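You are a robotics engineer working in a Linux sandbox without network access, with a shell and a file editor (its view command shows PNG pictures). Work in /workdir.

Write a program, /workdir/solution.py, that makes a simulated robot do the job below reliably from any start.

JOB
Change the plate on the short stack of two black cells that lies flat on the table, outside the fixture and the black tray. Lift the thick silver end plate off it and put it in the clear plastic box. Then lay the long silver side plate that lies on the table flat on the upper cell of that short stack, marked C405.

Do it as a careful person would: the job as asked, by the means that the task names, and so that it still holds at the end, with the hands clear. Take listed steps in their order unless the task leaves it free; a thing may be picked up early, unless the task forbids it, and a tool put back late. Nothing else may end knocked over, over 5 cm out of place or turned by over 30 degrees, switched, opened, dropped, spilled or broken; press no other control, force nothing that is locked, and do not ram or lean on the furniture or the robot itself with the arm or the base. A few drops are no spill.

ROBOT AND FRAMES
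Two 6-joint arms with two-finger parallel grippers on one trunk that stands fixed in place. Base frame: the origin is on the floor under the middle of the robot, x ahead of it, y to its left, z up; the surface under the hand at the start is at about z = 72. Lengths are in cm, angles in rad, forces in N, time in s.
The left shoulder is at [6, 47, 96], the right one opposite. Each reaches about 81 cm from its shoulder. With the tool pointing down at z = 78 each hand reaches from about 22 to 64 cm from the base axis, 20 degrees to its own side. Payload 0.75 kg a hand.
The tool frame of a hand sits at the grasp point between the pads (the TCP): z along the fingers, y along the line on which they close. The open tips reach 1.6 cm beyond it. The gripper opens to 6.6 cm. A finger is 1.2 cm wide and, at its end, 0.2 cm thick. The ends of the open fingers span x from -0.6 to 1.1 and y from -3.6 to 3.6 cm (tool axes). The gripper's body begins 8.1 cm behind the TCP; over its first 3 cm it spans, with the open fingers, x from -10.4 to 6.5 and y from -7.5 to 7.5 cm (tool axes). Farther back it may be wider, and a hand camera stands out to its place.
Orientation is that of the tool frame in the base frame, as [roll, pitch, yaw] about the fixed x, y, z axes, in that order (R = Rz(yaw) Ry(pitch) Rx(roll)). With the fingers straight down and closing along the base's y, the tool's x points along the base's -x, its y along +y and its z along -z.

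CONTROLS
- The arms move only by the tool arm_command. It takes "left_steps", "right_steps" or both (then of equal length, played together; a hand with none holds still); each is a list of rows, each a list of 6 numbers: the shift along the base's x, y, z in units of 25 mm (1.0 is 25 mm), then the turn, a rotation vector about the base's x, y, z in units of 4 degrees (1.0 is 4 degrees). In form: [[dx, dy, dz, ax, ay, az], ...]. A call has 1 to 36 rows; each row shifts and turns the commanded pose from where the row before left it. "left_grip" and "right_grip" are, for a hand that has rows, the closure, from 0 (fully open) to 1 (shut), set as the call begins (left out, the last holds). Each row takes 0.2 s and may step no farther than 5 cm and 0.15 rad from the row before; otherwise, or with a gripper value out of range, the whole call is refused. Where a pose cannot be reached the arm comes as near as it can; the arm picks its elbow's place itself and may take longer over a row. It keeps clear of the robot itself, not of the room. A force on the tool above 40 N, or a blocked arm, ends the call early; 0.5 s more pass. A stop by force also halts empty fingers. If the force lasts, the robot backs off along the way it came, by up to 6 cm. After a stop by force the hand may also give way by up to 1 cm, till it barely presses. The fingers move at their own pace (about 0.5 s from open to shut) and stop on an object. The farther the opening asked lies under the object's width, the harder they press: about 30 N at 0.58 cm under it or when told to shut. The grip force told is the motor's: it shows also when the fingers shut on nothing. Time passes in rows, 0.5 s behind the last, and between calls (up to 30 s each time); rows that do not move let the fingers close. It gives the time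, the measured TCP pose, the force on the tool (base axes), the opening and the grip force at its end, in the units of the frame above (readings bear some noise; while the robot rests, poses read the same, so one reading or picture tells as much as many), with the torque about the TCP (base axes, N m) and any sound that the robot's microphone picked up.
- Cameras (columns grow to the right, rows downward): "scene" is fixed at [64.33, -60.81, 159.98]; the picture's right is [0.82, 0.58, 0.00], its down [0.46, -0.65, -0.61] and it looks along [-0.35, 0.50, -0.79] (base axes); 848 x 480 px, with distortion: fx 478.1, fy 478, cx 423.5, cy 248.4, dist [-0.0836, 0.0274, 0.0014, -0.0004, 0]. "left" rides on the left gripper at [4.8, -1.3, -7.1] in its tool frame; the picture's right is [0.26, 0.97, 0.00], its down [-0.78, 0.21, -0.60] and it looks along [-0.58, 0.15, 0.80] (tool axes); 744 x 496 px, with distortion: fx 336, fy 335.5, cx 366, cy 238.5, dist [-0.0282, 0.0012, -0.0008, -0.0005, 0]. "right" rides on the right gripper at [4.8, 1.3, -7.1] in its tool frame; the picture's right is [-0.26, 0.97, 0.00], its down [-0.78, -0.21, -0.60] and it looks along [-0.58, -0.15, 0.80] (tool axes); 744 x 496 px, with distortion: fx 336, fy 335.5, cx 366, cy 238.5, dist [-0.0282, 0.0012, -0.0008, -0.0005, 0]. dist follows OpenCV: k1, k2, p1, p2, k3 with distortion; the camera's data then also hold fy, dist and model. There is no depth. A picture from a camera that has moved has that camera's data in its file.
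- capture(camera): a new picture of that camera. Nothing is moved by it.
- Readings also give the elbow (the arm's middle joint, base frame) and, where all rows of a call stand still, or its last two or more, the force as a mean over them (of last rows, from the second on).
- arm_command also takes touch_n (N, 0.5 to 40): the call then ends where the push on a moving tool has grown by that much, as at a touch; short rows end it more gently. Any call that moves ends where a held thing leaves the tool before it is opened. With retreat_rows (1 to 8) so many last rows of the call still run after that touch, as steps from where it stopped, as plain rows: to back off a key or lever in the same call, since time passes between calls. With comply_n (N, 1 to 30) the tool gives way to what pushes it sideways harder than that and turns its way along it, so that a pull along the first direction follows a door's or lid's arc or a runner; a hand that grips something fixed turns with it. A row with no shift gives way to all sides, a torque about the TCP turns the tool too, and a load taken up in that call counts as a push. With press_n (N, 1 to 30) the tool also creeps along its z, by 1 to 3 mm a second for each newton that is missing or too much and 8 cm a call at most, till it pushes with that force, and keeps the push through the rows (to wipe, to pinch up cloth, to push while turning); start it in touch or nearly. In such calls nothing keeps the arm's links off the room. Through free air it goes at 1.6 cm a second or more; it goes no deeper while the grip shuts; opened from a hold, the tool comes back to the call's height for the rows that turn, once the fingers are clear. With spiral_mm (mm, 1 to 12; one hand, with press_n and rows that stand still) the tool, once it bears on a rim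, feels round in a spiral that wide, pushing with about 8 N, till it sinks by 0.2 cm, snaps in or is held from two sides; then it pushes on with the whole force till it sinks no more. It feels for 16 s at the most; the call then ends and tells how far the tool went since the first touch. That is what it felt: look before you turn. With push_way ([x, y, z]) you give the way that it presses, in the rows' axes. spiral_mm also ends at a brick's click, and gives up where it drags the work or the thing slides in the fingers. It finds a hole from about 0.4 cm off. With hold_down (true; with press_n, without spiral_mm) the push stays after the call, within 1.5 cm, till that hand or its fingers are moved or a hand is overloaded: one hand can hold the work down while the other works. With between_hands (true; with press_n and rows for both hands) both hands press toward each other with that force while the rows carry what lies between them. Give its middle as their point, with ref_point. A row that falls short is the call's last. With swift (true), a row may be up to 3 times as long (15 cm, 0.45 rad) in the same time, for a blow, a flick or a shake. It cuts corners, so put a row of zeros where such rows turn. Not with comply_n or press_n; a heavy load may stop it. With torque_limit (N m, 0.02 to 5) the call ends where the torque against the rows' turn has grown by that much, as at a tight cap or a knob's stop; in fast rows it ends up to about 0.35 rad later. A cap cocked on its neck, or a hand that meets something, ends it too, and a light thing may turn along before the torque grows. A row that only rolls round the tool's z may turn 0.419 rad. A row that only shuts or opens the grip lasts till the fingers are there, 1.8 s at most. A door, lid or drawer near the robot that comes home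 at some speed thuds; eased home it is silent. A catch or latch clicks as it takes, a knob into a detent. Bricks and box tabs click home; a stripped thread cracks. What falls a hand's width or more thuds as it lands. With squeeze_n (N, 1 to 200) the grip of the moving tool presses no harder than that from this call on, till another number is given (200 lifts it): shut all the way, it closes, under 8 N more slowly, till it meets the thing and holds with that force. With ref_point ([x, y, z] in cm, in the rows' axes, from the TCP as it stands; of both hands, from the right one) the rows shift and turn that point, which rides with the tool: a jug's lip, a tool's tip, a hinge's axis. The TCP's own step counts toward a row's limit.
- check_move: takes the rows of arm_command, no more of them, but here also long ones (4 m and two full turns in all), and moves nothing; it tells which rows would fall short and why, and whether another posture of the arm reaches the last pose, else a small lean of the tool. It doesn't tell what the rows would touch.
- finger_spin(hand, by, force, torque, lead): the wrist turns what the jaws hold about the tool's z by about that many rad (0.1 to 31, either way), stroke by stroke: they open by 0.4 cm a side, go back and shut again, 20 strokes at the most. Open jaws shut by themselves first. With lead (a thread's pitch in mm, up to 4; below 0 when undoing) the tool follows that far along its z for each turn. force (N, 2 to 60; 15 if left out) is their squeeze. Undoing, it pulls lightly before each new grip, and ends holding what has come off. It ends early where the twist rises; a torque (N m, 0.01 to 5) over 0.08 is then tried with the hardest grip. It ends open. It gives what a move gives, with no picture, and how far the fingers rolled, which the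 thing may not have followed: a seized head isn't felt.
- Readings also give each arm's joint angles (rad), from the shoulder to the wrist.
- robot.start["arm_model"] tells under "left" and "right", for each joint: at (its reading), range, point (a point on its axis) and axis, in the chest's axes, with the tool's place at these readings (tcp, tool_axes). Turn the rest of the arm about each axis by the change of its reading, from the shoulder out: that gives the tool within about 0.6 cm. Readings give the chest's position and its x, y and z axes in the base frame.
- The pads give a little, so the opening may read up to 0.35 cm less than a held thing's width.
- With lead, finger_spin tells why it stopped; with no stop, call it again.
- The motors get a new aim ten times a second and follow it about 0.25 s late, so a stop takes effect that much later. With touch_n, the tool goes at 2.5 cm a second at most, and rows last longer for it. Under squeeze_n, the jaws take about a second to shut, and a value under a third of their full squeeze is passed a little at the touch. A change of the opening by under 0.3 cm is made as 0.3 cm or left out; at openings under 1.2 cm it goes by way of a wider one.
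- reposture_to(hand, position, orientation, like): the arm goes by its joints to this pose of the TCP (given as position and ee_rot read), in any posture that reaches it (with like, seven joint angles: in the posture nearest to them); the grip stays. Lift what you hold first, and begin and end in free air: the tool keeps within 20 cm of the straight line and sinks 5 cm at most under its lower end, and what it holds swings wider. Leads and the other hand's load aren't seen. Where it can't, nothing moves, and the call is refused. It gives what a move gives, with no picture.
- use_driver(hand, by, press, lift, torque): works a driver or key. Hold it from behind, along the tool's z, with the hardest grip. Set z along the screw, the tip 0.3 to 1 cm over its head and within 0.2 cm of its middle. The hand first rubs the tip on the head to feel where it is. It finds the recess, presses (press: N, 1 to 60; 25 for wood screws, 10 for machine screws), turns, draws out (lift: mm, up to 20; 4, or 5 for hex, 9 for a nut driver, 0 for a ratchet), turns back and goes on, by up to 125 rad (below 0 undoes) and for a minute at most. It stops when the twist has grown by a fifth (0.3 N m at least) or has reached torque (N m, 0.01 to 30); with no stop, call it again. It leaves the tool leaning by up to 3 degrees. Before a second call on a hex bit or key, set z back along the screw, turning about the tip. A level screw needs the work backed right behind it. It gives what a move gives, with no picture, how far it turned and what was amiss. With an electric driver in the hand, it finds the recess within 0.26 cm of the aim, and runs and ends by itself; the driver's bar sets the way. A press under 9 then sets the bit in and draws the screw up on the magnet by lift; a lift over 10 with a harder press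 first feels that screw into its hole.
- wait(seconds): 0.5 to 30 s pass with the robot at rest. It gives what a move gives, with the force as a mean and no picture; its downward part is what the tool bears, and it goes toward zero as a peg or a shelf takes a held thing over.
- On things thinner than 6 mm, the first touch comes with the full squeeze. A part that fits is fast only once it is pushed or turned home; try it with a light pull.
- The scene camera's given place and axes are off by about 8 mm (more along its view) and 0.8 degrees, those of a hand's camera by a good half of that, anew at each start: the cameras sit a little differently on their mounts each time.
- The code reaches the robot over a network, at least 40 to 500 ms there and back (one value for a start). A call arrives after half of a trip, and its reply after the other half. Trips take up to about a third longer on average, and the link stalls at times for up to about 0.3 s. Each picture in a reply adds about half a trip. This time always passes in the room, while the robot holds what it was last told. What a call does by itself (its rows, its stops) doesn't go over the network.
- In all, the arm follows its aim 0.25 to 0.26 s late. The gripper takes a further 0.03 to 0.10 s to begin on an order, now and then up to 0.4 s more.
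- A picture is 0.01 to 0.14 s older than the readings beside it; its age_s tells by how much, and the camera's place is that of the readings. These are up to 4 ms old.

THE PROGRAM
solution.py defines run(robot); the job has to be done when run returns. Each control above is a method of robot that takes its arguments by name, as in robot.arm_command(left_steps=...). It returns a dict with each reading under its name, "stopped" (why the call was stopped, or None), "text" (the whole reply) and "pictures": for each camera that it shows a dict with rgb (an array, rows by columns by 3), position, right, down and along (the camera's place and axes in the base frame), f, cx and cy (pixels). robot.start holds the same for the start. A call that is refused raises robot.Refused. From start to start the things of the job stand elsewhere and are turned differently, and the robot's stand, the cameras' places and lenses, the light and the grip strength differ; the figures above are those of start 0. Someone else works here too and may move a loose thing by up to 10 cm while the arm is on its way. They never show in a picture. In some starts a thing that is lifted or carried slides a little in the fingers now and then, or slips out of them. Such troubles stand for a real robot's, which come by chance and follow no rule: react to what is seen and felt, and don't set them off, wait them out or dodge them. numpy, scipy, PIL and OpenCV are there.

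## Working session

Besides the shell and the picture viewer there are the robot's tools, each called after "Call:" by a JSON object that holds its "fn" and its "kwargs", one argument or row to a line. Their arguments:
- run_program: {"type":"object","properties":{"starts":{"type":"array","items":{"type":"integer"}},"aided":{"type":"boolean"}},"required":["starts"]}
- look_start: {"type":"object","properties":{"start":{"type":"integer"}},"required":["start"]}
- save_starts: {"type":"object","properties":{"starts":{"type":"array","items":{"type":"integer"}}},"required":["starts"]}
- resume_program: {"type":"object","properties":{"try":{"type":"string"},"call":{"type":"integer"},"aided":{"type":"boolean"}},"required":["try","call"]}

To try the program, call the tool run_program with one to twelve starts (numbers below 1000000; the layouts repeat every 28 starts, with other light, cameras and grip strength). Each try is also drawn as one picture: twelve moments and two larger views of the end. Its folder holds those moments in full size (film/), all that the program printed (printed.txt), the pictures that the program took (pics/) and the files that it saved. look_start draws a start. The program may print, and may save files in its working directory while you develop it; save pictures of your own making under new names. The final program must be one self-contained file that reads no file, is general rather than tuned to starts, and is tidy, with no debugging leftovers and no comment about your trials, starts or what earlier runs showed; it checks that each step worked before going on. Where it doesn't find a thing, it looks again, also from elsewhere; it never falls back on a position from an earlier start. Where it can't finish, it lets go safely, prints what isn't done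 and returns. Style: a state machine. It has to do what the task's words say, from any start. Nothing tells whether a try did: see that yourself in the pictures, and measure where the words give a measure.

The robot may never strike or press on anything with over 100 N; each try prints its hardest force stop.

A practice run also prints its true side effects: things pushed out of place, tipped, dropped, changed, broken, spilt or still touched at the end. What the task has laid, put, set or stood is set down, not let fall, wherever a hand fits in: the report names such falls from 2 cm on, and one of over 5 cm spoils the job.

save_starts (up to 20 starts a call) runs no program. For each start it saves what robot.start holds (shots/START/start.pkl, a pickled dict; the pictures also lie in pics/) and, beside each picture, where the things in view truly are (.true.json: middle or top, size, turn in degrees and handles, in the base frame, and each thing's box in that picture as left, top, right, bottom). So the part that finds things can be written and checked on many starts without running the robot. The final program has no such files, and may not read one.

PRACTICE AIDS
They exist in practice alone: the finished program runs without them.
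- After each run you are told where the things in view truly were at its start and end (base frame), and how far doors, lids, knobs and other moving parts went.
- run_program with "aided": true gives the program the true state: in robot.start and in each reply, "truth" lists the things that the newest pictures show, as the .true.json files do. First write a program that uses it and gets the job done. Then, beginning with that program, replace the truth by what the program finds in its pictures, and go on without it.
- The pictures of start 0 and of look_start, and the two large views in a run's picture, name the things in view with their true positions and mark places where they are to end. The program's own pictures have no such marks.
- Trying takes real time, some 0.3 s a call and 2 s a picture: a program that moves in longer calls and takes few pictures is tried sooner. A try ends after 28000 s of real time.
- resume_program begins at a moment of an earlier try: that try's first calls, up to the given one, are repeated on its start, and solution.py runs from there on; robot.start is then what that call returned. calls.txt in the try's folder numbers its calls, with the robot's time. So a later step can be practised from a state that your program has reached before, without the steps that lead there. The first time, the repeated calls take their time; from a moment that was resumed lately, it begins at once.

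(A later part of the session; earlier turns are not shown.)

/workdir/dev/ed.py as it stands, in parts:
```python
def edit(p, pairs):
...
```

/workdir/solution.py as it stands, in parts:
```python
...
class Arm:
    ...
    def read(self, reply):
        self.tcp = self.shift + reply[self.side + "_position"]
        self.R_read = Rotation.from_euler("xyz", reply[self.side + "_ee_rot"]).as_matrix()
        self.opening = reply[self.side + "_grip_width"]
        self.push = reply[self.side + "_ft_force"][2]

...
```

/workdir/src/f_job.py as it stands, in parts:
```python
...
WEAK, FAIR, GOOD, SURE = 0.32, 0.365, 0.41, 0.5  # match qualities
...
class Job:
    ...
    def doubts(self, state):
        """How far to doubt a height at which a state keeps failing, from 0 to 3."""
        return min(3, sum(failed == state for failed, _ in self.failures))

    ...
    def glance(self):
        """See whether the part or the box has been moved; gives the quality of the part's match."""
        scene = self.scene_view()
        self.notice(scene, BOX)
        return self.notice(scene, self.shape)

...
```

```bash
cd /workdir; cat src/f_job.py
```

```text
# ---------------------------------------------------------------- the job

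BUTTON_TOP = TABLE + 8
WORK_AREA = (20, 76, -52, 50)
LOOKOUT_AREA = (28, 62, -40, 36)
CONSOLE_AREA = (30, 75, 25, 62)
LOOKOUTS = {END_PLATE: (50, -3), STACK: (54, -3), BOX: (40, -26), SIDE_PLATE: (46, 22)}  # where a search begins
WEAK, FAIR, GOOD, SURE = 0.32, 0.365, 0.41, 0.5  # match qualities
ATTEMPTS, VISITS = 14, 40  # how many setbacks are borne, and how often a state may come round


def spots_on(thing, rows):
    """Rows of (x, y, z, yaw, cost) in a thing's frame, as spots in the base frame."""
    rows = np.array(rows)
    return np.c_[thing.world(rows[:, :3]), rows[:, 3] + thing.yaw, rows[:, 4]]


def apart(a, b):
    """The distance between two places, seen from above."""
    return length(a[..., :2] - b[..., :2])


def alike(thing, other, distance):
    return (other is not None and thing.leaning == other.leaning and apart(thing.position, other.position) < distance
            and abs(thing.position[2] - other.position[2]) < 5.5
            and abs(wrap(thing.yaw - other.yaw, math.pi)) < (4 + 1.5 * distance) * DEG)


def best_of(matches, known, spread):
    """The most convincing match, if any. It takes less to confirm a thing's known place than to find it elsewhere."""
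    def weight(match):
        return match.evidence * (1.25 if alike(match.thing, known, 3) else 0.9 if match.thing.leaning else 1)

    def credible(match):
        if alike(match.thing, known, 4.5):
            return match.quality > (FAIR if close else GOOD)
        return match.quality > SURE if close else match.quality > GOOD and match.share > 0.5

    close = spread is CLOSE_SPREAD
    matches = [m for m in matches if Rotation.from_matrix(m.turn).magnitude() < 13 * DEG]
    matches.sort(key=weight, reverse=True)
    faint = [m for m in matches[:1] if m.quality > WEAK and alike(m.thing, known, 4.5)
             and (spread is SCENE_SPREAD and known.shape is not STACK or close and known.leaning)]
    return next(itertools.chain(faint, filter(credible, matches)), None)


def along_sight(camera, point, z):
    """The point at a height that a camera sees in the same direction as the given one."""
    ray = point - camera.position
    return point + ray * (z - point[2]) / ray[2]


def console_in(view):
    """Blocks that cover the console and its row of controls, placed by its red button; none if that isn't seen."""
    button = red_button(view, CONSOLE_AREA, BUTTON_TOP)
    if button is None:
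        return []
    return [Block(button + [2.5, 11, -2.5], (8.5, 19)), Block(button + [0, 11, 1.5], (4, 15))]


class Job:
    """The state machine. Each state is a method that returns the next one."""

    def __init__(self, robot):
        self.robot = robot
        self.arms = [Arm(robot, "left"), Arm(robot, "right")]
        self.things = {}  # by shape, in the frame in which the scene camera sees them
        self.console = []
        self.shape = self.leg = self.launch = self.stops = None
        self.fallen = set()  # the shapes that have fallen from the hand and haven't been set down since
        self.failures = []  # the state and the leg of each setback
        self.rounds = 0  # how often the work on the present part has begun anew

    def run(self):
        state, visits = self.survey, Counter()
        while state:
            visits[state] += 1
            try:
                if visits[state] > VISITS:
                    raise Setback("the job isn't getting on")
                state = state()
            except Setback as setback:
                print(f"Setback: {setback}.")
                self.failures.append((state, self.leg))
                state = self.recover if len(self.failures) <= ATTEMPTS + 2 else self.give_up

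    def doubts(self, state):
        """How far to doubt a height at which a state keeps failing, from 0 to 3."""
        return min(3, sum(failed == state for failed, _ in self.failures))

    # ---- seeing

    def scene_view(self):
        view = View(self.robot.capture(camera="scene")["pictures"]["scene"])
        return view.without([body for arm in self.arms for body in arm.bodies()], 4)

    def hand_view(self, arm):
        """A picture from an open hand; the fingers in it show how the camera sits on its mount."""
        view = View(self.robot.capture(camera=arm.side)["pictures"][arm.side], arm.tcp)
        view.camera.position += arm.shift
        view.camera = view.camera.turned(arm.R @ arm.R_read.T)
        fingers = Matcher(view, Thing(OPEN_FINGERS, arm.tcp, arm.R), MOUNT_SPREAD).best(2000)
        if fingers.quality > SURE + 0.1:
            arm.mount = (arm.tcp - fingers.thing.position) @ arm.R
        view.camera.position += arm.R @ arm.mount
        return view.without(arm.fingers(), 14)

    def regions(self, shape, area):
        """The parts of an area in which a shape could be, each with the height at which it would lie."""
        regions = [(overlap(area, WORK_AREA), TABLE)]
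        if shape in HANDLING:
            stack = self.things.get(STACK)
            regions.append((overlap(area, around(stack.position, 10) if stack else WORK_AREA), STACK_TOP))
        return [(area, z) for area, z in regions if (area[::2] < area[1::2]).all()]

    def level(self, thing):
        """The height of what a thing lies on."""
        if thing.shape in (STACK, BOX):
            return TABLE
        if thing.foot > (TABLE + STACK_TOP) / 2:
            return STACK_TOP
        return BOX_FLOOR if BOX in self.things and self.in_box(thing) else TABLE

    def plausible(self, thing, eye):
        """Whether a matched thing can be real: not on the console, and if it leans, beside a prop and not edge on."""
        if any(beyond(thing.position - block.top, block.half) < 0 for block in self.console):
            return False
        if not thing.leaning:
            return True
        props = [obstacle_of(self.things[shape]) for shape in (STACK, BOX) if shape in self.things]
        return thing.facing(eye) > 0.3 and any(prop.gap(thing.world(outline(thing.shape))).min() < 5 for prop in props)

    def match(self, view, shape, spread, area=None):
        """Where a view shows a shape: at its last known place, unless it fits clearly better elsewhere."""
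        known, eye = self.things.get(shape), view.camera.position
        unhiding = (shape, BOX, SIDE_PLATE) if shape is END_PLATE else (shape, BOX)  # a fallen end plate lands on top
        for other in self.things.values():
            behind = known and length(other.middle - eye) > length(known.middle - eye) - 3
            if other.shape not in unhiding and not (behind and (other.shape is STACK or spread is CLOSE_SPREAD)):
                view = view.without([other.world(other.shape.corners)], 2)
        if known and (shape is STACK or any(arm.loaded for arm in self.arms)):  # a load isn't kept waiting
            unmoved = Matcher(view, known, spread / 4).best(600)
            if unmoved.share > 0.6 and unmoved.quality > (SURE if shape is STACK else GOOD):
                return unmoved
            if unmoved.share < 0.6 and shape is STACK:
                return None
        regions = self.regions(shape, around(known.position, 13) if area is None else area)
        matches = [Matcher(view, known, LEANING_SPREAD if known.leaning else spread).best(3000)] if known else []
        matches += search(view, shape, regions, spread)
        if spread is AFAR_SPREAD and shape in HANDLING:
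            matches += [match for region in regions for match in search_leaning(view, shape, *region)]
        if shape is STACK and known:  # it has few edges, so it counts as moved only where it fits clearly better
            matches = [m for m in matches if m.quality > max(SURE, unmoved.quality + 0.05)] or [unmoved]
        return best_of([m for m in matches if self.plausible(m.thing, eye)], known, spread)

    def notice(self, scene, shape, area=None):
        """Note where the scene camera sees a shape lie level; gives the quality of the match, or 0."""
        if shape in self.things and self.things[shape].leaning:
            return 0
        match = self.match(scene, shape, SCENE_SPREAD, area)
        if match:
            position = along_sight(scene.camera, match.thing.position, self.level(match.thing))
            self.things[shape] = Thing(shape, position, rz(match.thing.yaw))
        return match.quality if match else 0

    def glance(self):
        """See whether the part or the box has been moved; gives the quality of the part's match."""
        scene = self.scene_view()
        self.notice(scene, BOX)
        return self.notice(scene, self.shape)

    def inspect(self, arm, shape, spread, drift, area=None, least=0):
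        """Measure a shape with a hand's camera; tells whether it is seen, with at least a given quality.

        Up to `drift`, a difference from its known place is put down to the arm's readings, which are corrected.
        """
        match = self.match(self.hand_view(arm), shape, spread, area)
        if not match or match.quality < least:
            return False
        seen, thing = match.thing, self.things.get(shape)
        if seen.leaning:
            self.things[shape] = seen
            return True
        if not alike(seen, thing, drift):
            thing = Thing(shape, np.r_[seen.position[:2], self.level(seen)], rz(seen.yaw))
        turn = rz(wrap(thing.yaw - seen.yaw, math.pi))
        if not arm.correct(thing.position + turn @ (arm.tcp - seen.position), turn @ match.turn @ arm.R):
            return False
        self.things[shape] = thing
        return True

    def look_from_above(self, place):
        """Hold the nearer hand high over a place on the table; gives its arm."""
        arm = self.arms[int(place[1] < -2)]
        span = place - arm.shoulder[:2]
        bearing = math.atan2(span[1], span[0])
        x, y, _ = arm.shoulder + max(length(span) - 19, 26) * unit(bearing)
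        lean = np.interp(length(span), [25, 40], [-28, -12]) * DEG
        self.travel(arm, arm.within_reach(np.array([x, y, TABLE + 27, bearing, lean, 0]), 53))
        return arm

    def look_for(self, shape):
        """Search for a shape with the hands' cameras: round its last known place, then round its part of the table."""
        middles = [thing.position[:2] for thing in self.things.values() if thing.shape is shape] + [LOOKOUTS[shape]]
        ring = 13 * unit(len(self.failures) + np.array([3, 2, 4, 1, 5, 0]) * math.pi / 3)[:, :2]
        least = 0 if self.doubts(self.survey) else SURE  # a poorer match will do once a whole search has failed
        for place in [middle + offset for middle in middles for offset in [np.zeros(2), *ring]]:
            place = np.clip(place, LOOKOUT_AREA[::2], LOOKOUT_AREA[1::2])
            with contextlib.suppress(NoWay):
                if self.inspect(self.look_from_above(place), shape, AFAR_SPREAD, 0, around(place, 24), least):
                    return
        raise Setback(f"the {shape.name} isn't to be seen")

    def find(self, scene, shape):
        """Locate a shape if it is new or has just been handled; otherwise only see whether it has been moved."""
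        known, plate = shape in self.things, self.things.get(END_PLATE)
        if known and (self.notice(scene, shape) or shape is not self.shape):
            return
        beneath = shape is STACK and plate.position[2] == STACK_TOP
        if not self.notice(scene, shape, around(plate.position, 3) if beneath else WORK_AREA):
            self.look_for(shape)
            self.notice(scene, shape)

    def check_load(self, scene):
        """Correct the arm's readings and the grip by where the scene camera sees the held part."""
        arm, grip = self.leg[:2]
        match = Matcher(scene, self.held(), CARRIED_SPREAD).best(2000)
        if match.quality > FAIR and apart(match.thing.position, self.held().position) < 3.5:
            seen = match.thing.world(grip[:3])
            sight, error = seen - scene.camera.position, seen - arm.pose[:3]
            error -= sight * (error @ sight) / (sight @ sight)  # the picture tells little about the distance
            arm.correct(arm.tcp + error * [1, 1, 0], arm.R)
            self.leg = self.leg._replace(grip=grip._replace(heading=arm.pose[3] - match.thing.yaw))

    def held(self, highest=np.inf):
        """The part as the hand holds it, or below that if it can't be so high."""
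        x, y, z, yaw = held_spot(self.leg.arm.pose, self.leg.grip)
        return Thing(self.shape, [x, y, min(z, highest)], rz(yaw))

    # ---- moving

    def room(self, arm, load=None):
        """An arm's surroundings, for the empty hand or with a shape as its load."""
        obstacles = [TABLE_TOP, PLATFORM, TRUNK, Block((13, -28 * arm.outward, 200), (9, 20))]
        obstacles += [obstacle_of(thing) for shape, thing in self.things.items() if shape is not load] + self.console
        if STACK in self.things:  # the fixture and its hoses stand behind the stack
            middle = self.things[STACK].position
            obstacles += [Block(middle + [51, -23, 130], (30, 40)), Block(middle + [44, -42, 7], (30, 40))]
        leeway = np.interp(self.rounds, [3, 7], [0, 0.8])  # for a part that is hemmed in
        return Room(arm, obstacles, HANDLING[load].reach if load else FREE_REACH, leeway)

    def park(self, arm):
        rest = np.r_[arm.shift + [13, 24 * arm.outward, TABLE + 32], -75 * DEG * arm.outward, 0, 0]
        if length(arm.pose[:3] - rest[:3]) > 5:
            self.go(arm, rest, 3)

    def go(self, arm, pose, tolerance):
        stops = self.room(arm).route(arm.pose, pose)
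        if stops is None:
            raise NoWay(f"the {arm.side} arm has no clear way")
        for stop in stops[:-1]:
            arm.move(stop, 2)
        arm.move(pose, tolerance)

    def travel(self, arm, pose):
        """Move an empty hand, with the other one out of the way."""
        for other in self.arms:
            if other is not arm:
                self.park(other)
        self.go(arm, pose, 1.5)

    def let_go(self, arm):
        arm.grip(arm.opening + 1.4)
        arm.follow(raised(arm.pose, 3), 3.5)
        arm.grip(FULL_OPENING)

    # ---- choosing

    def destinations(self):
        """Where the part is to end, and where on the table it may be set down on the way, to be taken anew."""
        stack, shifts = self.things[STACK], (-1.0, -0.5, 0, 0.5, 1.0)
        if self.shape is END_PLATE:
            goals = spots_on(self.things[BOX], [[x, 0, BOX_FLOOR - TABLE, yaw, (x / 3) ** 2]
                                                for x, yaw in grid(range(-2, 3), (0, math.pi))])
        else:
            goals = spots_on(stack, [[x, y, STACK.size[2], yaw * DEG + half, (yaw / 15) ** 2 + x * x + y * y]
                                     for x, y, yaw, half in grid(shifts, shifts, range(-40, 41, 5), (0, math.pi))])
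        stages = grid(range(30, 59, 4), range(-8, 33, 4), [TABLE], np.arange(0, 360, 15) * DEG, [3])
        rooms = self.rooms()
        goals = rooms[0].resting(self.shape, goals)
        return np.r_[goals, onward(rooms, self.shape, stages, goals)]

    def rooms(self):
        return [self.room(arm, self.shape) for arm in self.arms]

    def options(self):
        """Lists of legs that could come next: the usual ones, then those that draw the part out of a tight place."""
        shape, part, rooms, spots = self.shape, self.things[self.shape], self.rooms(), self.destinations()
        if part.leaning:
            flat = onward(rooms, shape, downhill(part, self.level(part)), spots)
            yield legs(rooms, part, rooms[0].sliding(part, flat), False)
            yield legs(rooms, part, flat, False)
            return
        elsewhere = (apart(spots, part.position) > 3) | (abs(wrap(spots[:, 3] - part.yaw, math.pi)) > 20 * DEG)
        usual = legs(rooms, part, spots[elsewhere | (spots[:, 2] > TABLE)], True)
        if shape is END_PLATE and self.level(part) == STACK_TOP:
            usual += legs(rooms, part, onward(rooms, shape, slides(part.spot, 6.5) + [0, 0, 0, 0, 1], spots), False)
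        yield usual
        nearby = slides(part.spot, 19, 2)
        roomy, free = onward(rooms, shape, nearby, spots), rooms[0].sliding(part, nearby)
        yield legs(rooms, part, rooms[0].sliding(part, roomy), False)
        if len(roomy) and self.level(part) == TABLE:
            gain = apart(part.position, roomy).min() - apart(free[:, None], roomy).min(1)
            yield legs(rooms, part, costlier(free, np.where(gain > 1.5, -gain, np.inf)), False)

    def passable(self, leg):
        """Whether there is a clear way for the hand to the part, and for the part to its spot."""
        arm, grip, pick = leg[:3]
        room, place = self.room(arm, self.shape), hand_pose(leg.spot, grip)
        if leg.carried:
            clear = room.carry_route(self.shape, grip, room.launch(self.shape, grip, pick), leg.spot)
        else:
            clear = room.way_cost(flattening(pick, place) if self.things[self.shape].leaning else [pick, place])[1]
        return bool(clear and self.room(arm).route(self.viewpoint(leg), self.hovering(leg)))

    def plan(self):
        """Choose the arm, the grip and the spot for the part's next move; tells whether it starts as it did before."""
        def cost(leg):
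            """A start that has failed is varied; a side from which it keeps failing is given up."""
            starts = sum(same_start(leg, failed) for _, failed in self.failures)
            sides = sum(same_side(leg, failed) for _, failed in self.failures)
            return leg.cost - same_start(leg, self.leg) + 0.7 * starts + max(sides - 2, 0)

        for leg in (leg for options in self.options() for leg in sorted(options, key=cost)[:40]):
            if self.passable(leg):
                kept, self.leg = same_start(leg, self.leg), leg
                return kept
        raise Setback(f"there is no safe way to move the {self.shape.name}")

    def reroute(self, first):
        """Choose the spot for the part in the hand, and the stops on the way there from a pose."""
        leg, room, spots = self.leg, self.room(self.leg.arm, self.shape), self.destinations()
        change = apart(spots, leg.spot) / 15 + abs(wrap(spots[:, 3] - leg.spot[3])) / 2
        costs = room.place_costs(spots, leg.grip)[:, 0] + change
        for i in np.argsort(costs)[:min(12, np.isfinite(costs).sum())]:
            self.leg, self.stops = leg._replace(spot=spots[i]), room.carry_route(self.shape, leg.grip, first, spots[i])
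            if self.stops:
                return
        raise Setback(f"there is no clear way for the {self.shape.name}")

    def hovering(self, leg):
        return self.room(leg.arm).over(leg.pick, 4.5, self.things[self.shape].normal)

    def viewpoint(self, leg):
        """A pose, headed about as for the grip, from which the hand's camera sees all of the part."""
        thing = self.things[self.shape]
        farther, turn, lean = grid((0, 4, 8, 14), np.arange(-60, 61, 15) * DEG, np.arange(0, 41, 10) * DEG).T
        poses = np.c_[np.zeros((len(lean), 3)), leg.pick[3] + turn, lean, 0 * lean]
        distance = 10 + 0.9 * thing.shape.size[0] + farther
        focus = LENS + distance[:, None] * SIGHT - TIP
        poses[:, :3] = thing.position - np.einsum("nij,nj->ni", orientation(poses), focus)
        room = self.room(leg.arm)
        cost = room.pose_cost(poses, FREE_REACH - 1.5) + 16 * np.maximum(1 - room.hand_gap(poses) / 7, 0) ** 2
        return poses[np.argmin(cost + farther / 15 + turn ** 2 + 2 * lean ** 2)]

    # ---- what is done

    def in_box(self, thing):
        inside = self.things[BOX].local(thing.position)
        return abs(inside[0]) < 10 and abs(inside[1]) < 7 and inside[2] < 3

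    def boxed(self):
        return END_PLATE in self.things and BOX in self.things and self.in_box(self.things[END_PLATE])

    def laid(self):
        plate, stack = self.things.get(SIDE_PLATE), self.things.get(STACK)
        return bool(plate and stack) and apart(plate.position, stack.position) < 2.2 and plate.position[2] == STACK_TOP

    # ---- states

    def survey(self):
        """With both hands out of the way, find the things of the job and the console beside them."""
        self.rounds += 1
        for arm in self.arms:
            self.park(arm)
        scene = self.scene_view()
        self.console = self.console or console_in(scene) or console_in(self.hand_view(self.look_from_above((52, 44))))
        for shape in (END_PLATE, STACK, BOX, SIDE_PLATE):
            self.find(scene, shape)
        return self.choose

    def choose(self):
        shape = END_PLATE if not self.boxed() else SIDE_PLATE if not self.laid() else None
        if shape is None:
            return self.finish
        self.leg = None
        if shape is not self.shape:
            self.shape, self.rounds = shape, 0
            if shape is SIDE_PLATE:
                return self.measure
        self.plan()
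        return self.approach

    def measure(self):
        """Find the stack anew, now that it is bare; as a parked arm may hide it, each is moved aside in turn."""
        for aside in (None, BOX, SIDE_PLATE):
            if aside:
                with contextlib.suppress(NoWay):
                    self.look_from_above(self.things[aside].position[:2])
            if self.notice(self.scene_view(), STACK):
                return self.choose
        self.look_for(STACK)
        return self.choose

    def approach(self):
        """Look at the part from a little way off, with the hand that is to take it."""
        for _ in range(4):
            arm, part = self.leg.arm, self.things[self.shape]
            self.travel(arm, self.viewpoint(self.leg))
            drift = 7 if self.glance() > GOOD else 4.5  # if the part lies still, any difference is the arm's
            if alike(part, self.things[self.shape], 3) and not self.inspect(arm, self.shape, AFAR_SPREAD, drift):
                raise Setback(f"the {self.shape.name} isn't where it was")
            self.plan()
            if self.leg.arm is arm and alike(part, self.things[self.shape], 3):
                return self.hover
        raise Setback(f"the {self.shape.name} can't be approached")

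    def hover(self):
        """Hold the fingers over the grip, and correct their place by close looks."""
        arm = self.leg.arm
        for _ in range(4):
            part = self.things[self.shape]
            self.go(arm, self.hovering(self.leg), 0.6)
            way = part.position - arm.tcp
            if not self.inspect(arm, self.shape, CLOSE_SPREAD, 3.5) or not alike(part, self.things[self.shape], 3):
                raise Setback(f"the {self.shape.name} isn't under the hand")
            kept = self.plan()
            if self.leg.arm is not arm:
                return self.approach
            if kept and length(self.things[self.shape].position - arm.tcp - way) < 1.2:
                return self.grasp
        raise Setback(f"the hand doesn't settle over the {self.shape.name}")

    def grasp(self):
        (arm, grip, pick), part = self.leg[:3], self.things[self.shape]
        arm.grip(grip.width + 3)
        arm.move(raised(pick, 2.8, part.normal), 0.25)
        above = arm.lower(pick, part.normal)
        if above > 0.8 + 0.3 * self.doubts(self.grasp):
            raise Setback("the fingers landed on something")
        arm.grip(0)
        if not max(EMPTY, grip.width - 0.4) < arm.opening < grip.width + 0.4:
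            raise Setback(f"the fingers missed the {self.shape.name}")
        self.leg = self.leg._replace(grip=grip._replace(z=grip.z + above))
        if not part.leaning:
            self.things[self.shape] = self.held()
        if self.glance() > SURE and not alike(self.things[self.shape], self.held(), 3.5):
            raise Setback(f"the fingers hold the {self.shape.name} in the wrong place")
        arm.loaded = True
        if not self.leg.carried:
            return self.flatten if part.leaning else self.draw
        self.launch = self.room(arm, self.shape).launch(self.shape, self.leg.grip, np.r_[arm.pose[:3], pick[3:]])
        self.reroute(self.launch)
        return self.lift

    def flatten(self):
        """Draw a leaning part off its support and lay it on the table."""
        arm, place = self.leg.arm, hand_pose(self.leg.spot, self.leg.grip)
        _, clear, level = flattening(arm.pose, place)
        arm.follow(clear, 1.5)
        arm.follow(level)
        arm.lower(place)
        return self.release

    def draw(self):
        """Shift a part that lies out of reach for lifting to where it can be lifted."""
        arm, place = self.leg.arm, hand_pose(self.leg.spot, self.leg.grip)
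        arm.follow(raised(place, 1.5))
        if not arm.is_at(place, 1):
            arm.follow(place)
        return self.release

    def lift(self):
        self.leg.arm.take_up(3)
        self.leg.arm.follow(self.launch, HANDLING[self.shape].slack - 3)
        return self.carry

    def carry(self):
        """Bring the part over its spot; over the stack, where nothing can be in the way, it comes low at once."""
        arm, stops = self.leg.arm, list(self.stops)
        while apart(stops[0], stops[-1]) > 6:
            arm.move(stops.pop(0), 1.2)
        *via, last = stops if np.isclose(self.leg.spot[2], STACK_TOP) else stops[:1]
        arm.follow(last, via=via)
        return self.aim

    def aim(self):
        """From over the spot, see where the part and the things round it really are."""
        arm, scene = self.leg.arm, self.scene_view()
        self.check_load(scene)
        self.things[self.shape] = self.held()
        target = self.things[BOX if self.shape is END_PLATE else STACK]
        self.notice(scene, target.shape)
        self.reroute(arm.pose)
        still = alike(target, self.things[target.shape], 1.5)
        return self.set_down if still and apart(arm.pose, self.stops[-1]) < 10 else self.carry

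    def set_down(self):
        arm, place = self.leg.arm, hand_pose(self.leg.spot, self.leg.grip)
        arm.move(self.stops[-1], 0.5, via=self.stops[:-1])
        if arm.lower(place) > 1.8 + 0.5 * self.doubts(self.set_down):
            arm.follow(raised(arm.pose, 3), HANDLING[self.shape].slack)
            raise Setback(f"the {self.shape.name} met something on the way down")
        return self.release

    def release(self):
        self.things[self.shape] = self.held(self.leg.spot[2])
        self.fallen.discard(self.shape)
        self.let_go(self.leg.arm)
        return self.survey

    def recover(self):
        """Go on with a part that has left its place; otherwise let go and begin again from a fresh look."""
        state, patient = self.failures[-1][0], len(self.failures) < ATTEMPTS
        for arm in self.arms:
            if arm.loaded and patient and state in (self.lift, self.carry, self.aim, self.set_down):
                return self.lift if state == self.lift else self.aim
            if arm.loaded:
                arm.lower(np.r_[arm.pose[:2], TABLE, arm.pose[3:]])
            if arm.closure == 1:
                over_stack = apart(self.held().position, self.things[STACK].position) < 12
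                self.things[self.shape] = self.held(STACK_TOP if over_stack else TABLE)
                if self.held().position[2] > self.leg.spot[2] + 1.5:
                    self.fallen.add(self.shape)
            if arm.closure > 0:
                self.let_go(arm)
        return self.survey if patient else self.give_up

    def finish(self):
        for arm in self.arms:
            self.park(arm)
        print("The end plate is in the box and the side plate lies on the stack.")
        for shape in self.fallen:
            print(f"Not done as asked: the {shape.name} slipped and fell into its place instead of being set down.")

    def give_up(self):
        for arm in self.arms:
            with contextlib.suppress(Setback):
                if arm.closure > 0:
                    self.let_go(arm)
                self.park(arm)
        if not self.boxed():
            print("Not done: the end plate isn't in the box.")
        if not self.laid():
            print("Not done: the side plate isn't laid on the stack.")


def run(robot):
    Job(robot).run()
```

```bash
cd /workdir; ls runs | tail -20; ls runs/061_start190; head -120 runs/061_start190/diag.txt | cut -c1-220
```

```text
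059_start181
059_start182
059_start183
059_start184
059_start185
059_start186
059_start187
060_start188
060_start189
060_start190
060_start191
060_start192
060_start193
060_start194
060_start195
060_start196
060_start197
060_start198
060_start199
061_start190
calls.txt
diag.txt
film
film.png
log.pkl
pics
printed.txt
solution.py
[survey] call 0 t 0
    #1 end plate NONE q0.36
    mount q0.80 [ 0.31  0.06 -0.03]
    #2 end plate q0.61 s0.94 err [-0.4  1.6 -0.5] 4
    shift [0.  0.  0.5] twist [-0.4  0.4 -0.1] 
    #2 end plate q0.36 s1.00 err [-1.8 -2.5 -1.8] 0
    #2 stack q0.41 s0.63 err [ 0.3 -5.9  4.8] 90
    #2 box q0.51 s0.89 err [-1.6 -1.9 -0.7] -0
    #2 side plate q0.42 s0.74 err [-2.2 -1.8 -2.3] 0
[choose] call 8 t 16
    plan right c2.6 carry grip [0.6 0. ] pick [ 57.8 -12.1  81.5] [85. 35.  0.] place [ 43.6 -36.3  72.9] [-4. 35.  0.] reach [55.9 29. ]
[approach] call 8 t 16
    #3 box q0.53 s0.92 err [-1.6 -1.9 -0.8] -0
    #3 end plate q0.36 s0.81 err [-1.9 -3.2 -1.2] 1
    mount q0.72 [ 0.27  0.12 -0.05]
    #4 end plate q0.52 s0.88 err [-1.7  0.3  0.1] 4
    shift [0.  0.  0.5] twist [-3.4 -0.4  1.1] 
    plan right c3.0 draw grip [-4.9  5.6] pick [ 52.8 -13.   81.5] [94. 20.  0.] place [ 48.8 -10.7  81.5] [64. 20.  0.] reach [54.  50.1]
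    #5 box q0.51 s0.96 err [-1.6 -1.9 -0.8] 0
    #5 end plate q0.36 s0.96 err [-1.8 -0.9 -2.2] 1
    #6 box q0.52 s0.93 err [-1.6 -1.9 -0.8] -0
    #6 end plate q0.34 s0.77 err [-1.8 -3.4 -1.7] 1
    mount q0.72 [ 0.23  0.15 -0.06]
    #7 end plate q0.51 s0.86 err [-1.6  0.1  0.1] 4
    shift [0.  0.  0.4] twist [-3.  -0.8  1. ] 
    #8 box q0.51 s0.96 err [-1.6 -1.9 -0.8] 0
    #8 end plate q0.36 s0.93 err [-1.8 -0.9 -2.2] 1
Setback: the end plate can't be approached.
[recover] call 22 t 58
[survey] call 22 t 58
    #9 end plate q0.36 s1.00 err [-1.8 -3.  -1.3] 1
    #9 stack NONE q0.45
    #9 box q0.53 s0.92 err [-1.6 -1.9 -0.8] -0
    #9 side plate q0.42 s0.74 err [-2.2 -2.  -2.2] 0
[choose] call 26 t 66
    plan right c2.2 carry grip [0.6 0. ] pick [ 57.8 -12.1  81.5] [86. 35.  0.] place [ 43.6 -36.3  72.9] [-4. 35.  0.] reach [55.3 29.6]
[approach] call 26 t 66
    #10 box q0.53 s0.92 err [-1.6 -1.8 -0.8] -0
    #10 end plate q0.34 s0.76 err [-1.8 -3.6 -1.5] 1
    mount q0.71 [ 0.21  0.14 -0.21]
    #11 end plate q0.53 s0.82 err [-1.7  0.3  0. ] 4
    shift [0.  0.  0.3] twist [-3.2 -0.4  1. ] 
    plan right c3.2 draw grip [-5.   5.6] pick [ 52.9 -13.2  81.5] [94. 15.  0.] place [ 48.8 -11.9  81.5] [64. 15.  0.] reach [54.9 51.2]
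    #12 box q0.51 s0.96 err [-1.6 -1.9 -0.8] 0
    #12 end plate q0.37 s0.94 err [-1.8 -0.9 -2.1] 1
    plan right c2.4 carry grip [0.6 0. ] pick [ 57.8 -11.   81.5] [86. 35.  0.] place [ 43.6 -36.3  72.9] [-4. 35.  0.] reach [55.7 29.6]
    #13 box q0.52 s0.93 err [-1.6 -1.9 -0.8] -0
    #13 end plate q0.34 s0.73 err [-1.8 -3.6 -1.4] 1
    mount q0.72 [ 0.2   0.05 -0.09]
    #14 end plate q0.55 s0.84 err [-1.4  0.2 -0.1] 4
    shift [0.  0.  0.4] twist [-2.9 -0.4  0.9] 
    plan right c3.1 draw grip [-4.9  5.6] pick [ 53.1 -13.1  81.5] [94. 20.  0.] place [ 49.2 -11.8  81.5] [64. 20.  0.] reach [54.4 49.8]
    #15 box q0.51 s0.96 err [-1.6 -1.9 -0.8] -0
    #15 end plate q0.37 s0.96 err [-1.8 -0.9 -2.1] 0
    plan right c2.4 carry grip [0.6 0. ] pick [ 57.8 -11.   81.5] [85. 35. -0.] place [ 43.6 -36.3  72.9] [-4. 35.  0.] reach [55.7 29.5]
Setback: the end plate can't be approached.
[recover] call 40 t 100
[give_up] call 40 t 100
Not done: the end plate isn't in the box.
Not done: the side plate isn't laid on the stack.
```

```bash
cd /workdir; ls runs/060_start199 runs/060_start190; cat dev/diag.py | head -150
```

```text
runs/060_start190:
calls.txt
film
film.png
pics
printed.txt
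solution.py

runs/060_start199:
calls.txt
film
film.png
pics
printed.txt
solution.py


# ======== diagnostics (development only)
import pickle, time, traceback
np.set_printoptions(suppress=True, precision=2, linewidth=200)
LOG = []; TRUE = {}; CUR = {}
def truth_things(tl):
    T = {}
    for t in tl or []:
        if 'foot_top_z' not in t or 'yaw' not in t: continue
        p = np.array([*t['centre'][:2], t['foot_top_z'][0]]); R = rz(np.radians(t['yaw'])); th = None
        if t['name'] == 'end plate': th = Thing(END_PLATE, p, R)
        if t['name'] == 'side plate': th = Thing(SIDE_PLATE, p, R)
        if t['name'] == 'reject box': th = Thing(BOX, p, R)
        if t['name'] == 'battery cell' and 77.5 < t['centre'][2] < 80 and abs(t['centre'][1]) < 15 and t['centre'][0] < 64 and t.get('tilt', 0) < 20: th = Thing(STACK, [p[0], p[1] - 0.2, 72], R)
        if th: th.raw = t; T[th.shape] = th
    return T
class Spy:
    def __init__(s, r): s.r = r; s.start = r.start; s.Refused = r.Refused; s.t = 0; s.n = 0; s.pics = 0; TRUE.update(truth_things(r.start.get('truth')))
    def arm_command(s, **k):
        r = s.r.arm_command(**k); s.t = r['t']; s.n += 1
        if r['stopped']: print('   STOP', s.n, r['stopped'][:90])
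        extra = [l for l in r['text'].split('\n') if 'sound' in l.lower() or 'heard' in l.lower()]
        if extra: print('   SOUND', s.n, extra)
        side = 'left' if 'left_steps' in k else 'right'
        LOG.append(('cmd', side, np.sum(k[side + '_steps'], 0), len(k[side + '_steps']), {a: b for a, b in r.items() if a.startswith(side) or a in ('t', 'stopped')}, np.array(k[side + '_steps'])))
        return r
    def capture(s, camera):
        r = s.r.capture(camera=camera); s.n += 1; s.pics += 1; TRUE.update(truth_things(r.get('truth')))
        job = CUR['job']; pic = dict(r['pictures'][camera]); pic['rgb'] = cv2.imencode('.png', pic['rgb'])[1]
        LOG.append(('pic', camera, pic, r.get('truth'), [(a.tcp, a.R_read, a.twist, a.opening, a.shift) for a in job.arms], CUR.get('state'),
                    {sh.name: (t.position.copy(), t.yaw) for sh, t in job.things.items()}, job.leg and tuple(job.leg.grip), job.shape and job.shape.name))
        return r
def terr(th):
    tr = TRUE.get(th.shape)
    if tr is None: return f'at {th.position.round(1)} {th.yaw / DEG:.0f}'
    return f'err {(th.position - tr.position).round(1)} {wrap(th.yaw - tr.yaw, math.pi) / DEG:.0f}' + (f' LEAN {math.acos(th.normal[2]) / DEG:.0f}' if th.leaning else '') + (f' true tilt {tr.raw.get("tilt")}' if tr.raw.get('tilt') else '')
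def ps(p): return f'{p[:3].round(1)} {(np.r_[wrap(p[3]), p[4:]] / DEG).round()}'
def wrapm(cls, name, before=None, after=None):
    f = getattr(cls, name)
    def g(self, *a, **k):
        if before: before(self, *a, **k)
        r = f(self, *a, **k)
        if after: after(self, r, *a, **k)
        return r
    setattr(cls, name, g)
PEEK = False
for _n in ('survey', 'measure', 'choose', 'approach', 'hover', 'grasp', 'draw', 'flatten', 'lift', 'carry', 'aim', 'set_down', 'recover', 'finish', 'give_up'):
    def _b(self, _n=_n):
        CUR['state'] = _n; print(f'[{_n}] call {self.robot.n} t {self.robot.t:.0f}')
        if PEEK and _n in ('lift', 'draw', 'aim'):
            self.robot.capture(self.leg.arm.side)
    wrapm(Job, _n, _b)
_Mbest = Matcher.best
def _best(self, *a):
    m = _Mbest(self, *a); CUR.setdefault('q', []).append(m.quality); return m
Matcher.best = _best
def _match(self, m, view, shape, *a):
    print(f'    #{self.robot.pics} {shape.name}', f'q{m.quality:.2f} s{m.share:.2f} {terr(m.thing)}' if m else f'NONE q{max(CUR["q"], default=0):.2f}'); CUR['q'] = []
wrapm(Job, 'match', lambda *a: CUR.update(q=[]), _match)
def _plan(self, r):
    l = self.leg; pl = hand_pose(l.spot, l.grip)
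    if not r: print(f'    plan {l.arm.side} c{l.cost:.1f} {"carry" if l.carried else "draw"} grip {np.array(l.grip[:2]).round(1)} pick {ps(l.pick)} place {ps(pl)} reach {l.arm.posture(np.array([l.pick, pl])).reach.round(1)}')
wrapm(Job, 'plan', None, _plan)
wrapm(Job, 'reroute', None, lambda self, r, f: print('    route', [ps(s) for s in self.stops[-1:]], len(self.stops), 'from', ps(f), 'R %.1f' % self.leg.arm.posture(f).reach))
wrapm(Arm, 'correct', None, lambda self, r, *a: print('    shift', self.shift.round(1), 'twist', (cv2.Rodrigues(self.twist)[0].ravel() / DEG).round(1), '' if r else 'REJECTED'))
wrapm(Job, 'check_load', lambda *a: CUR.update(q=[]), lambda self, r, s: print('    load q%.2f' % CUR['q'][-1], terr(self.held())))
wrapm(Job, 'hand_view', lambda *a: CUR.update(q=[]), lambda self, r, arm: print('    mount q%.2f' % CUR['q'][-1], arm.mount.round(2)))
def _low(self, r, pose, *a):
    e = self.pose - pose; e[3] = wrap(e[3]); print(f'    lowered: off {e[:3].round(1)} {(e[3:] / DEG).round(1)}')
wrapm(Arm, 'lower', None, _low)
wrapm(Arm, 'grip', None, lambda self, r, o: o == 0 and print('    shut', self.opening))
import io, contextlib
def run(robot):
    spy = CUR['spy'] = Spy(robot); job = CUR['job'] = Job(spy); t0 = time.process_time(); out = io.StringIO()
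    with contextlib.redirect_stdout(out):
        try: job.run()
        except Exception: print('CRASH', traceback.format_exc())
    open('diag.txt', 'w').write(out.getvalue())
    print('\n'.join(l[:110] for l in out.getvalue().split('\n') if l.startswith(('Setback', 'Done', 'Not', 'CRASH', '   STOP', '   SOUND')))[-700:])
    print('calls', spy.n, 'pics', spy.pics, 't', spy.t, 'cpu %.0f' % (time.process_time() - t0), 'legs', out.getvalue().count('[grasp]'))
    pickle.dump((robot.start['arm_model'], {k: v for k, v in robot.start.items() if k not in ('pictures',)}, LOG), open('log.pkl', 'wb'))
```

View /workdir/runs/060_start199/film.png

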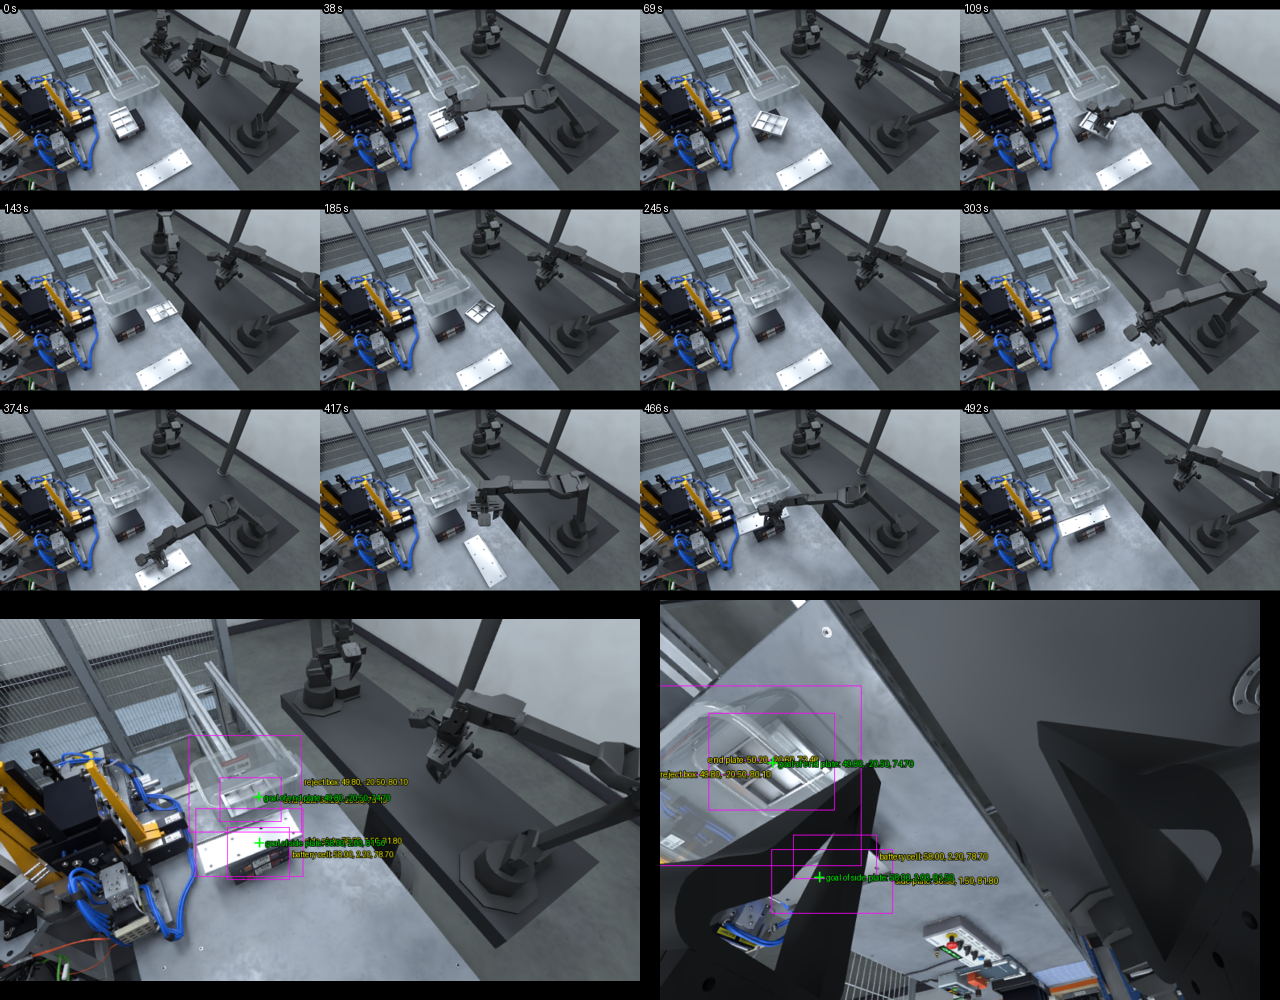

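```bash
cd /workdir; for s in 188 189 190 191 192 193 194 195 196 197 198 199; do echo "== $s"; cat runs/060_start$s/printed.txt | cut -c1-160 | head -30; tail -1 runs/060_start$s/calls.txt | cut -c1-100; done
```

```text
== 188
The end plate is in the box and the side plate lies on the stack.
133 313.6 s capture
== 189
The end plate is in the box and the side plate lies on the stack.
111 273.2 s capture
== 190
Setback: the end plate can't be approached.
Setback: the end plate can't be approached.
Setback: the end plate can't be approached.
Setback: the end plate can't be approached.
Setback: the end plate can't be approached.
Setback: the end plate can't be approached.
Setback: the end plate can't be approached.
Setback: the end plate can't be approached.
Setback: the end plate can't be approached.
Setback: the end plate can't be approached.
Setback: the end plate can't be approached.
Setback: the end plate can't be approached.
Setback: the end plate can't be approached.
Setback: the end plate can't be approached.
Not done: the end plate isn't in the box.
Not done: the side plate isn't laid on the stack.
263 728.2 s arm_command
== 191
The end plate is in the box and the side plate lies on the stack.
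130 303.0 s capture
== 192
The end plate is in the box and the side plate lies on the stack.
134 288.1 s capture
== 193
The end plate is in the box and the side plate lies on the stack.
134 354.0 s capture
== 194
The end plate is in the box and the side plate lies on the stack.
101 272.0 s capture
== 195
The end plate is in the box and the side plate lies on the stack.
107 250.8 s capture
== 196
The end plate is in the box and the side plate lies on the stack.
83 230.3 s capture
== 197
Setback: the fingers missed the side plate.
The end plate is in the box and the side plate lies on the stack.
164 408.5 s capture
== 198
The end plate is in the box and the side plate lies on the stack.
112 253.4 s capture
== 199
Setback: the part slipped out of the fingers.
Setback: the side plate isn't under the hand.
Setback: the side plate isn't under the hand.
The end plate is in the box and the side plate lies on the stack.
217 491.8 s capture
```

```bash
cd /workdir; python - <<'E'
exec(open('/workdir/dev/ed.py').read())
edit('src/f_job.py',[("""        \"\"\"Look at the part from a little way off, with the hand that is to take it.\"\"\"
        for _ in range(4):
""","""        \"\"\"Look at the part from a little way off, with the hand that is to take it.\"\"\"
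        enough = WEAK if self.doubts(self.approach) else GOOD  # a faint match will do once an approach has failed
        for _ in range(4):
"""),
("drift = 7 if self.glance() > GOOD else 4.5  # if","drift = 7 if self.glance() > enough else 4.5  # if")])
E
./build.sh; grep -n "enough" solution.py | head; awk 'length>120' src/*.py | head
```

```text
1643 solution.py
1418:        enough = WEAK if self.doubts(self.approach) else GOOD  # a faint match will do once an approach has failed
1422:            drift = 7 if self.glance() > enough else 4.5  # if the part lies still, any difference is the arm's
```

Call:
{"fn": "run_program", "kwargs": {
  "starts": [190],
  "aided": true
}}

```text
start 190: the program ran to its end; ended at 380 s after 158 calls; force stops 0; side effects: none; picture: runs/062_start190/film.png
truly, at the start (base frame, cm): end plate middle [59.7, -8.0, 82.0], turned -90.0 degrees; reject box middle [42.4, -33.6, 80.1], turned -4.0 degrees; side plate middle [65.7, 16.3, 72.8], turned -1.0 degrees; battery cell middle [58.0, -7.8, 78.7], turned 0.0 degrees; battery cell middle [58.0, -7.8, 74.2], turned 0.0 degrees
truly, at the end (base frame, cm): end plate middle [49.8, -32.4, 73.4], turned 174.0 degrees; reject box middle [47.9, -33.3, 80.1], turned -4.0 degrees; side plate middle [57.6, -7.0, 81.8], turned -168.0 degrees; battery cell middle [58.0, -7.8, 78.7], turned 0.0 degrees
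truly, parts that move: tall yellow clamp slides from 0 (shut) to 20 (open) mm: 0 at the start, 0 to 0 on the way, 0 at the end; short yellow clamp slides from 0 (shut) to 20 (open) mm: 0 at the start, 0 to 0 on the way, 0 at the end; near black pusher slides from 0 (shut) to 20 (open) mm: 0 at the start, 0 to 0 on the way, 0 at the end; red stop button slides from 0 (shut) to 8 (open) mm: 0 at the start, 0 to 0 on the way, 0 at the end; rear clamp switch turns from 0 (shut) to 90 (open) degrees: 0 at the start, 0 to 0 on the way, 0 at the end; front clamp switch turns from 0 (shut) to 90 (open) degrees: 0 at the start, 0 to 0 on the way, 0 at the end; side clamp switch turns from 0 (shut) to 90 (open) degrees: 0 at the start, 0 to 0 on the way, 0 at the end; blue reset button slides from 0 (shut) to 4 (open) mm: -0 at the start, -0 to -0 on the way, -0 at the end
Setback: the side plate can't be approached.
calls 158 pics 36 t 379.7 cpu 133 legs 4
```

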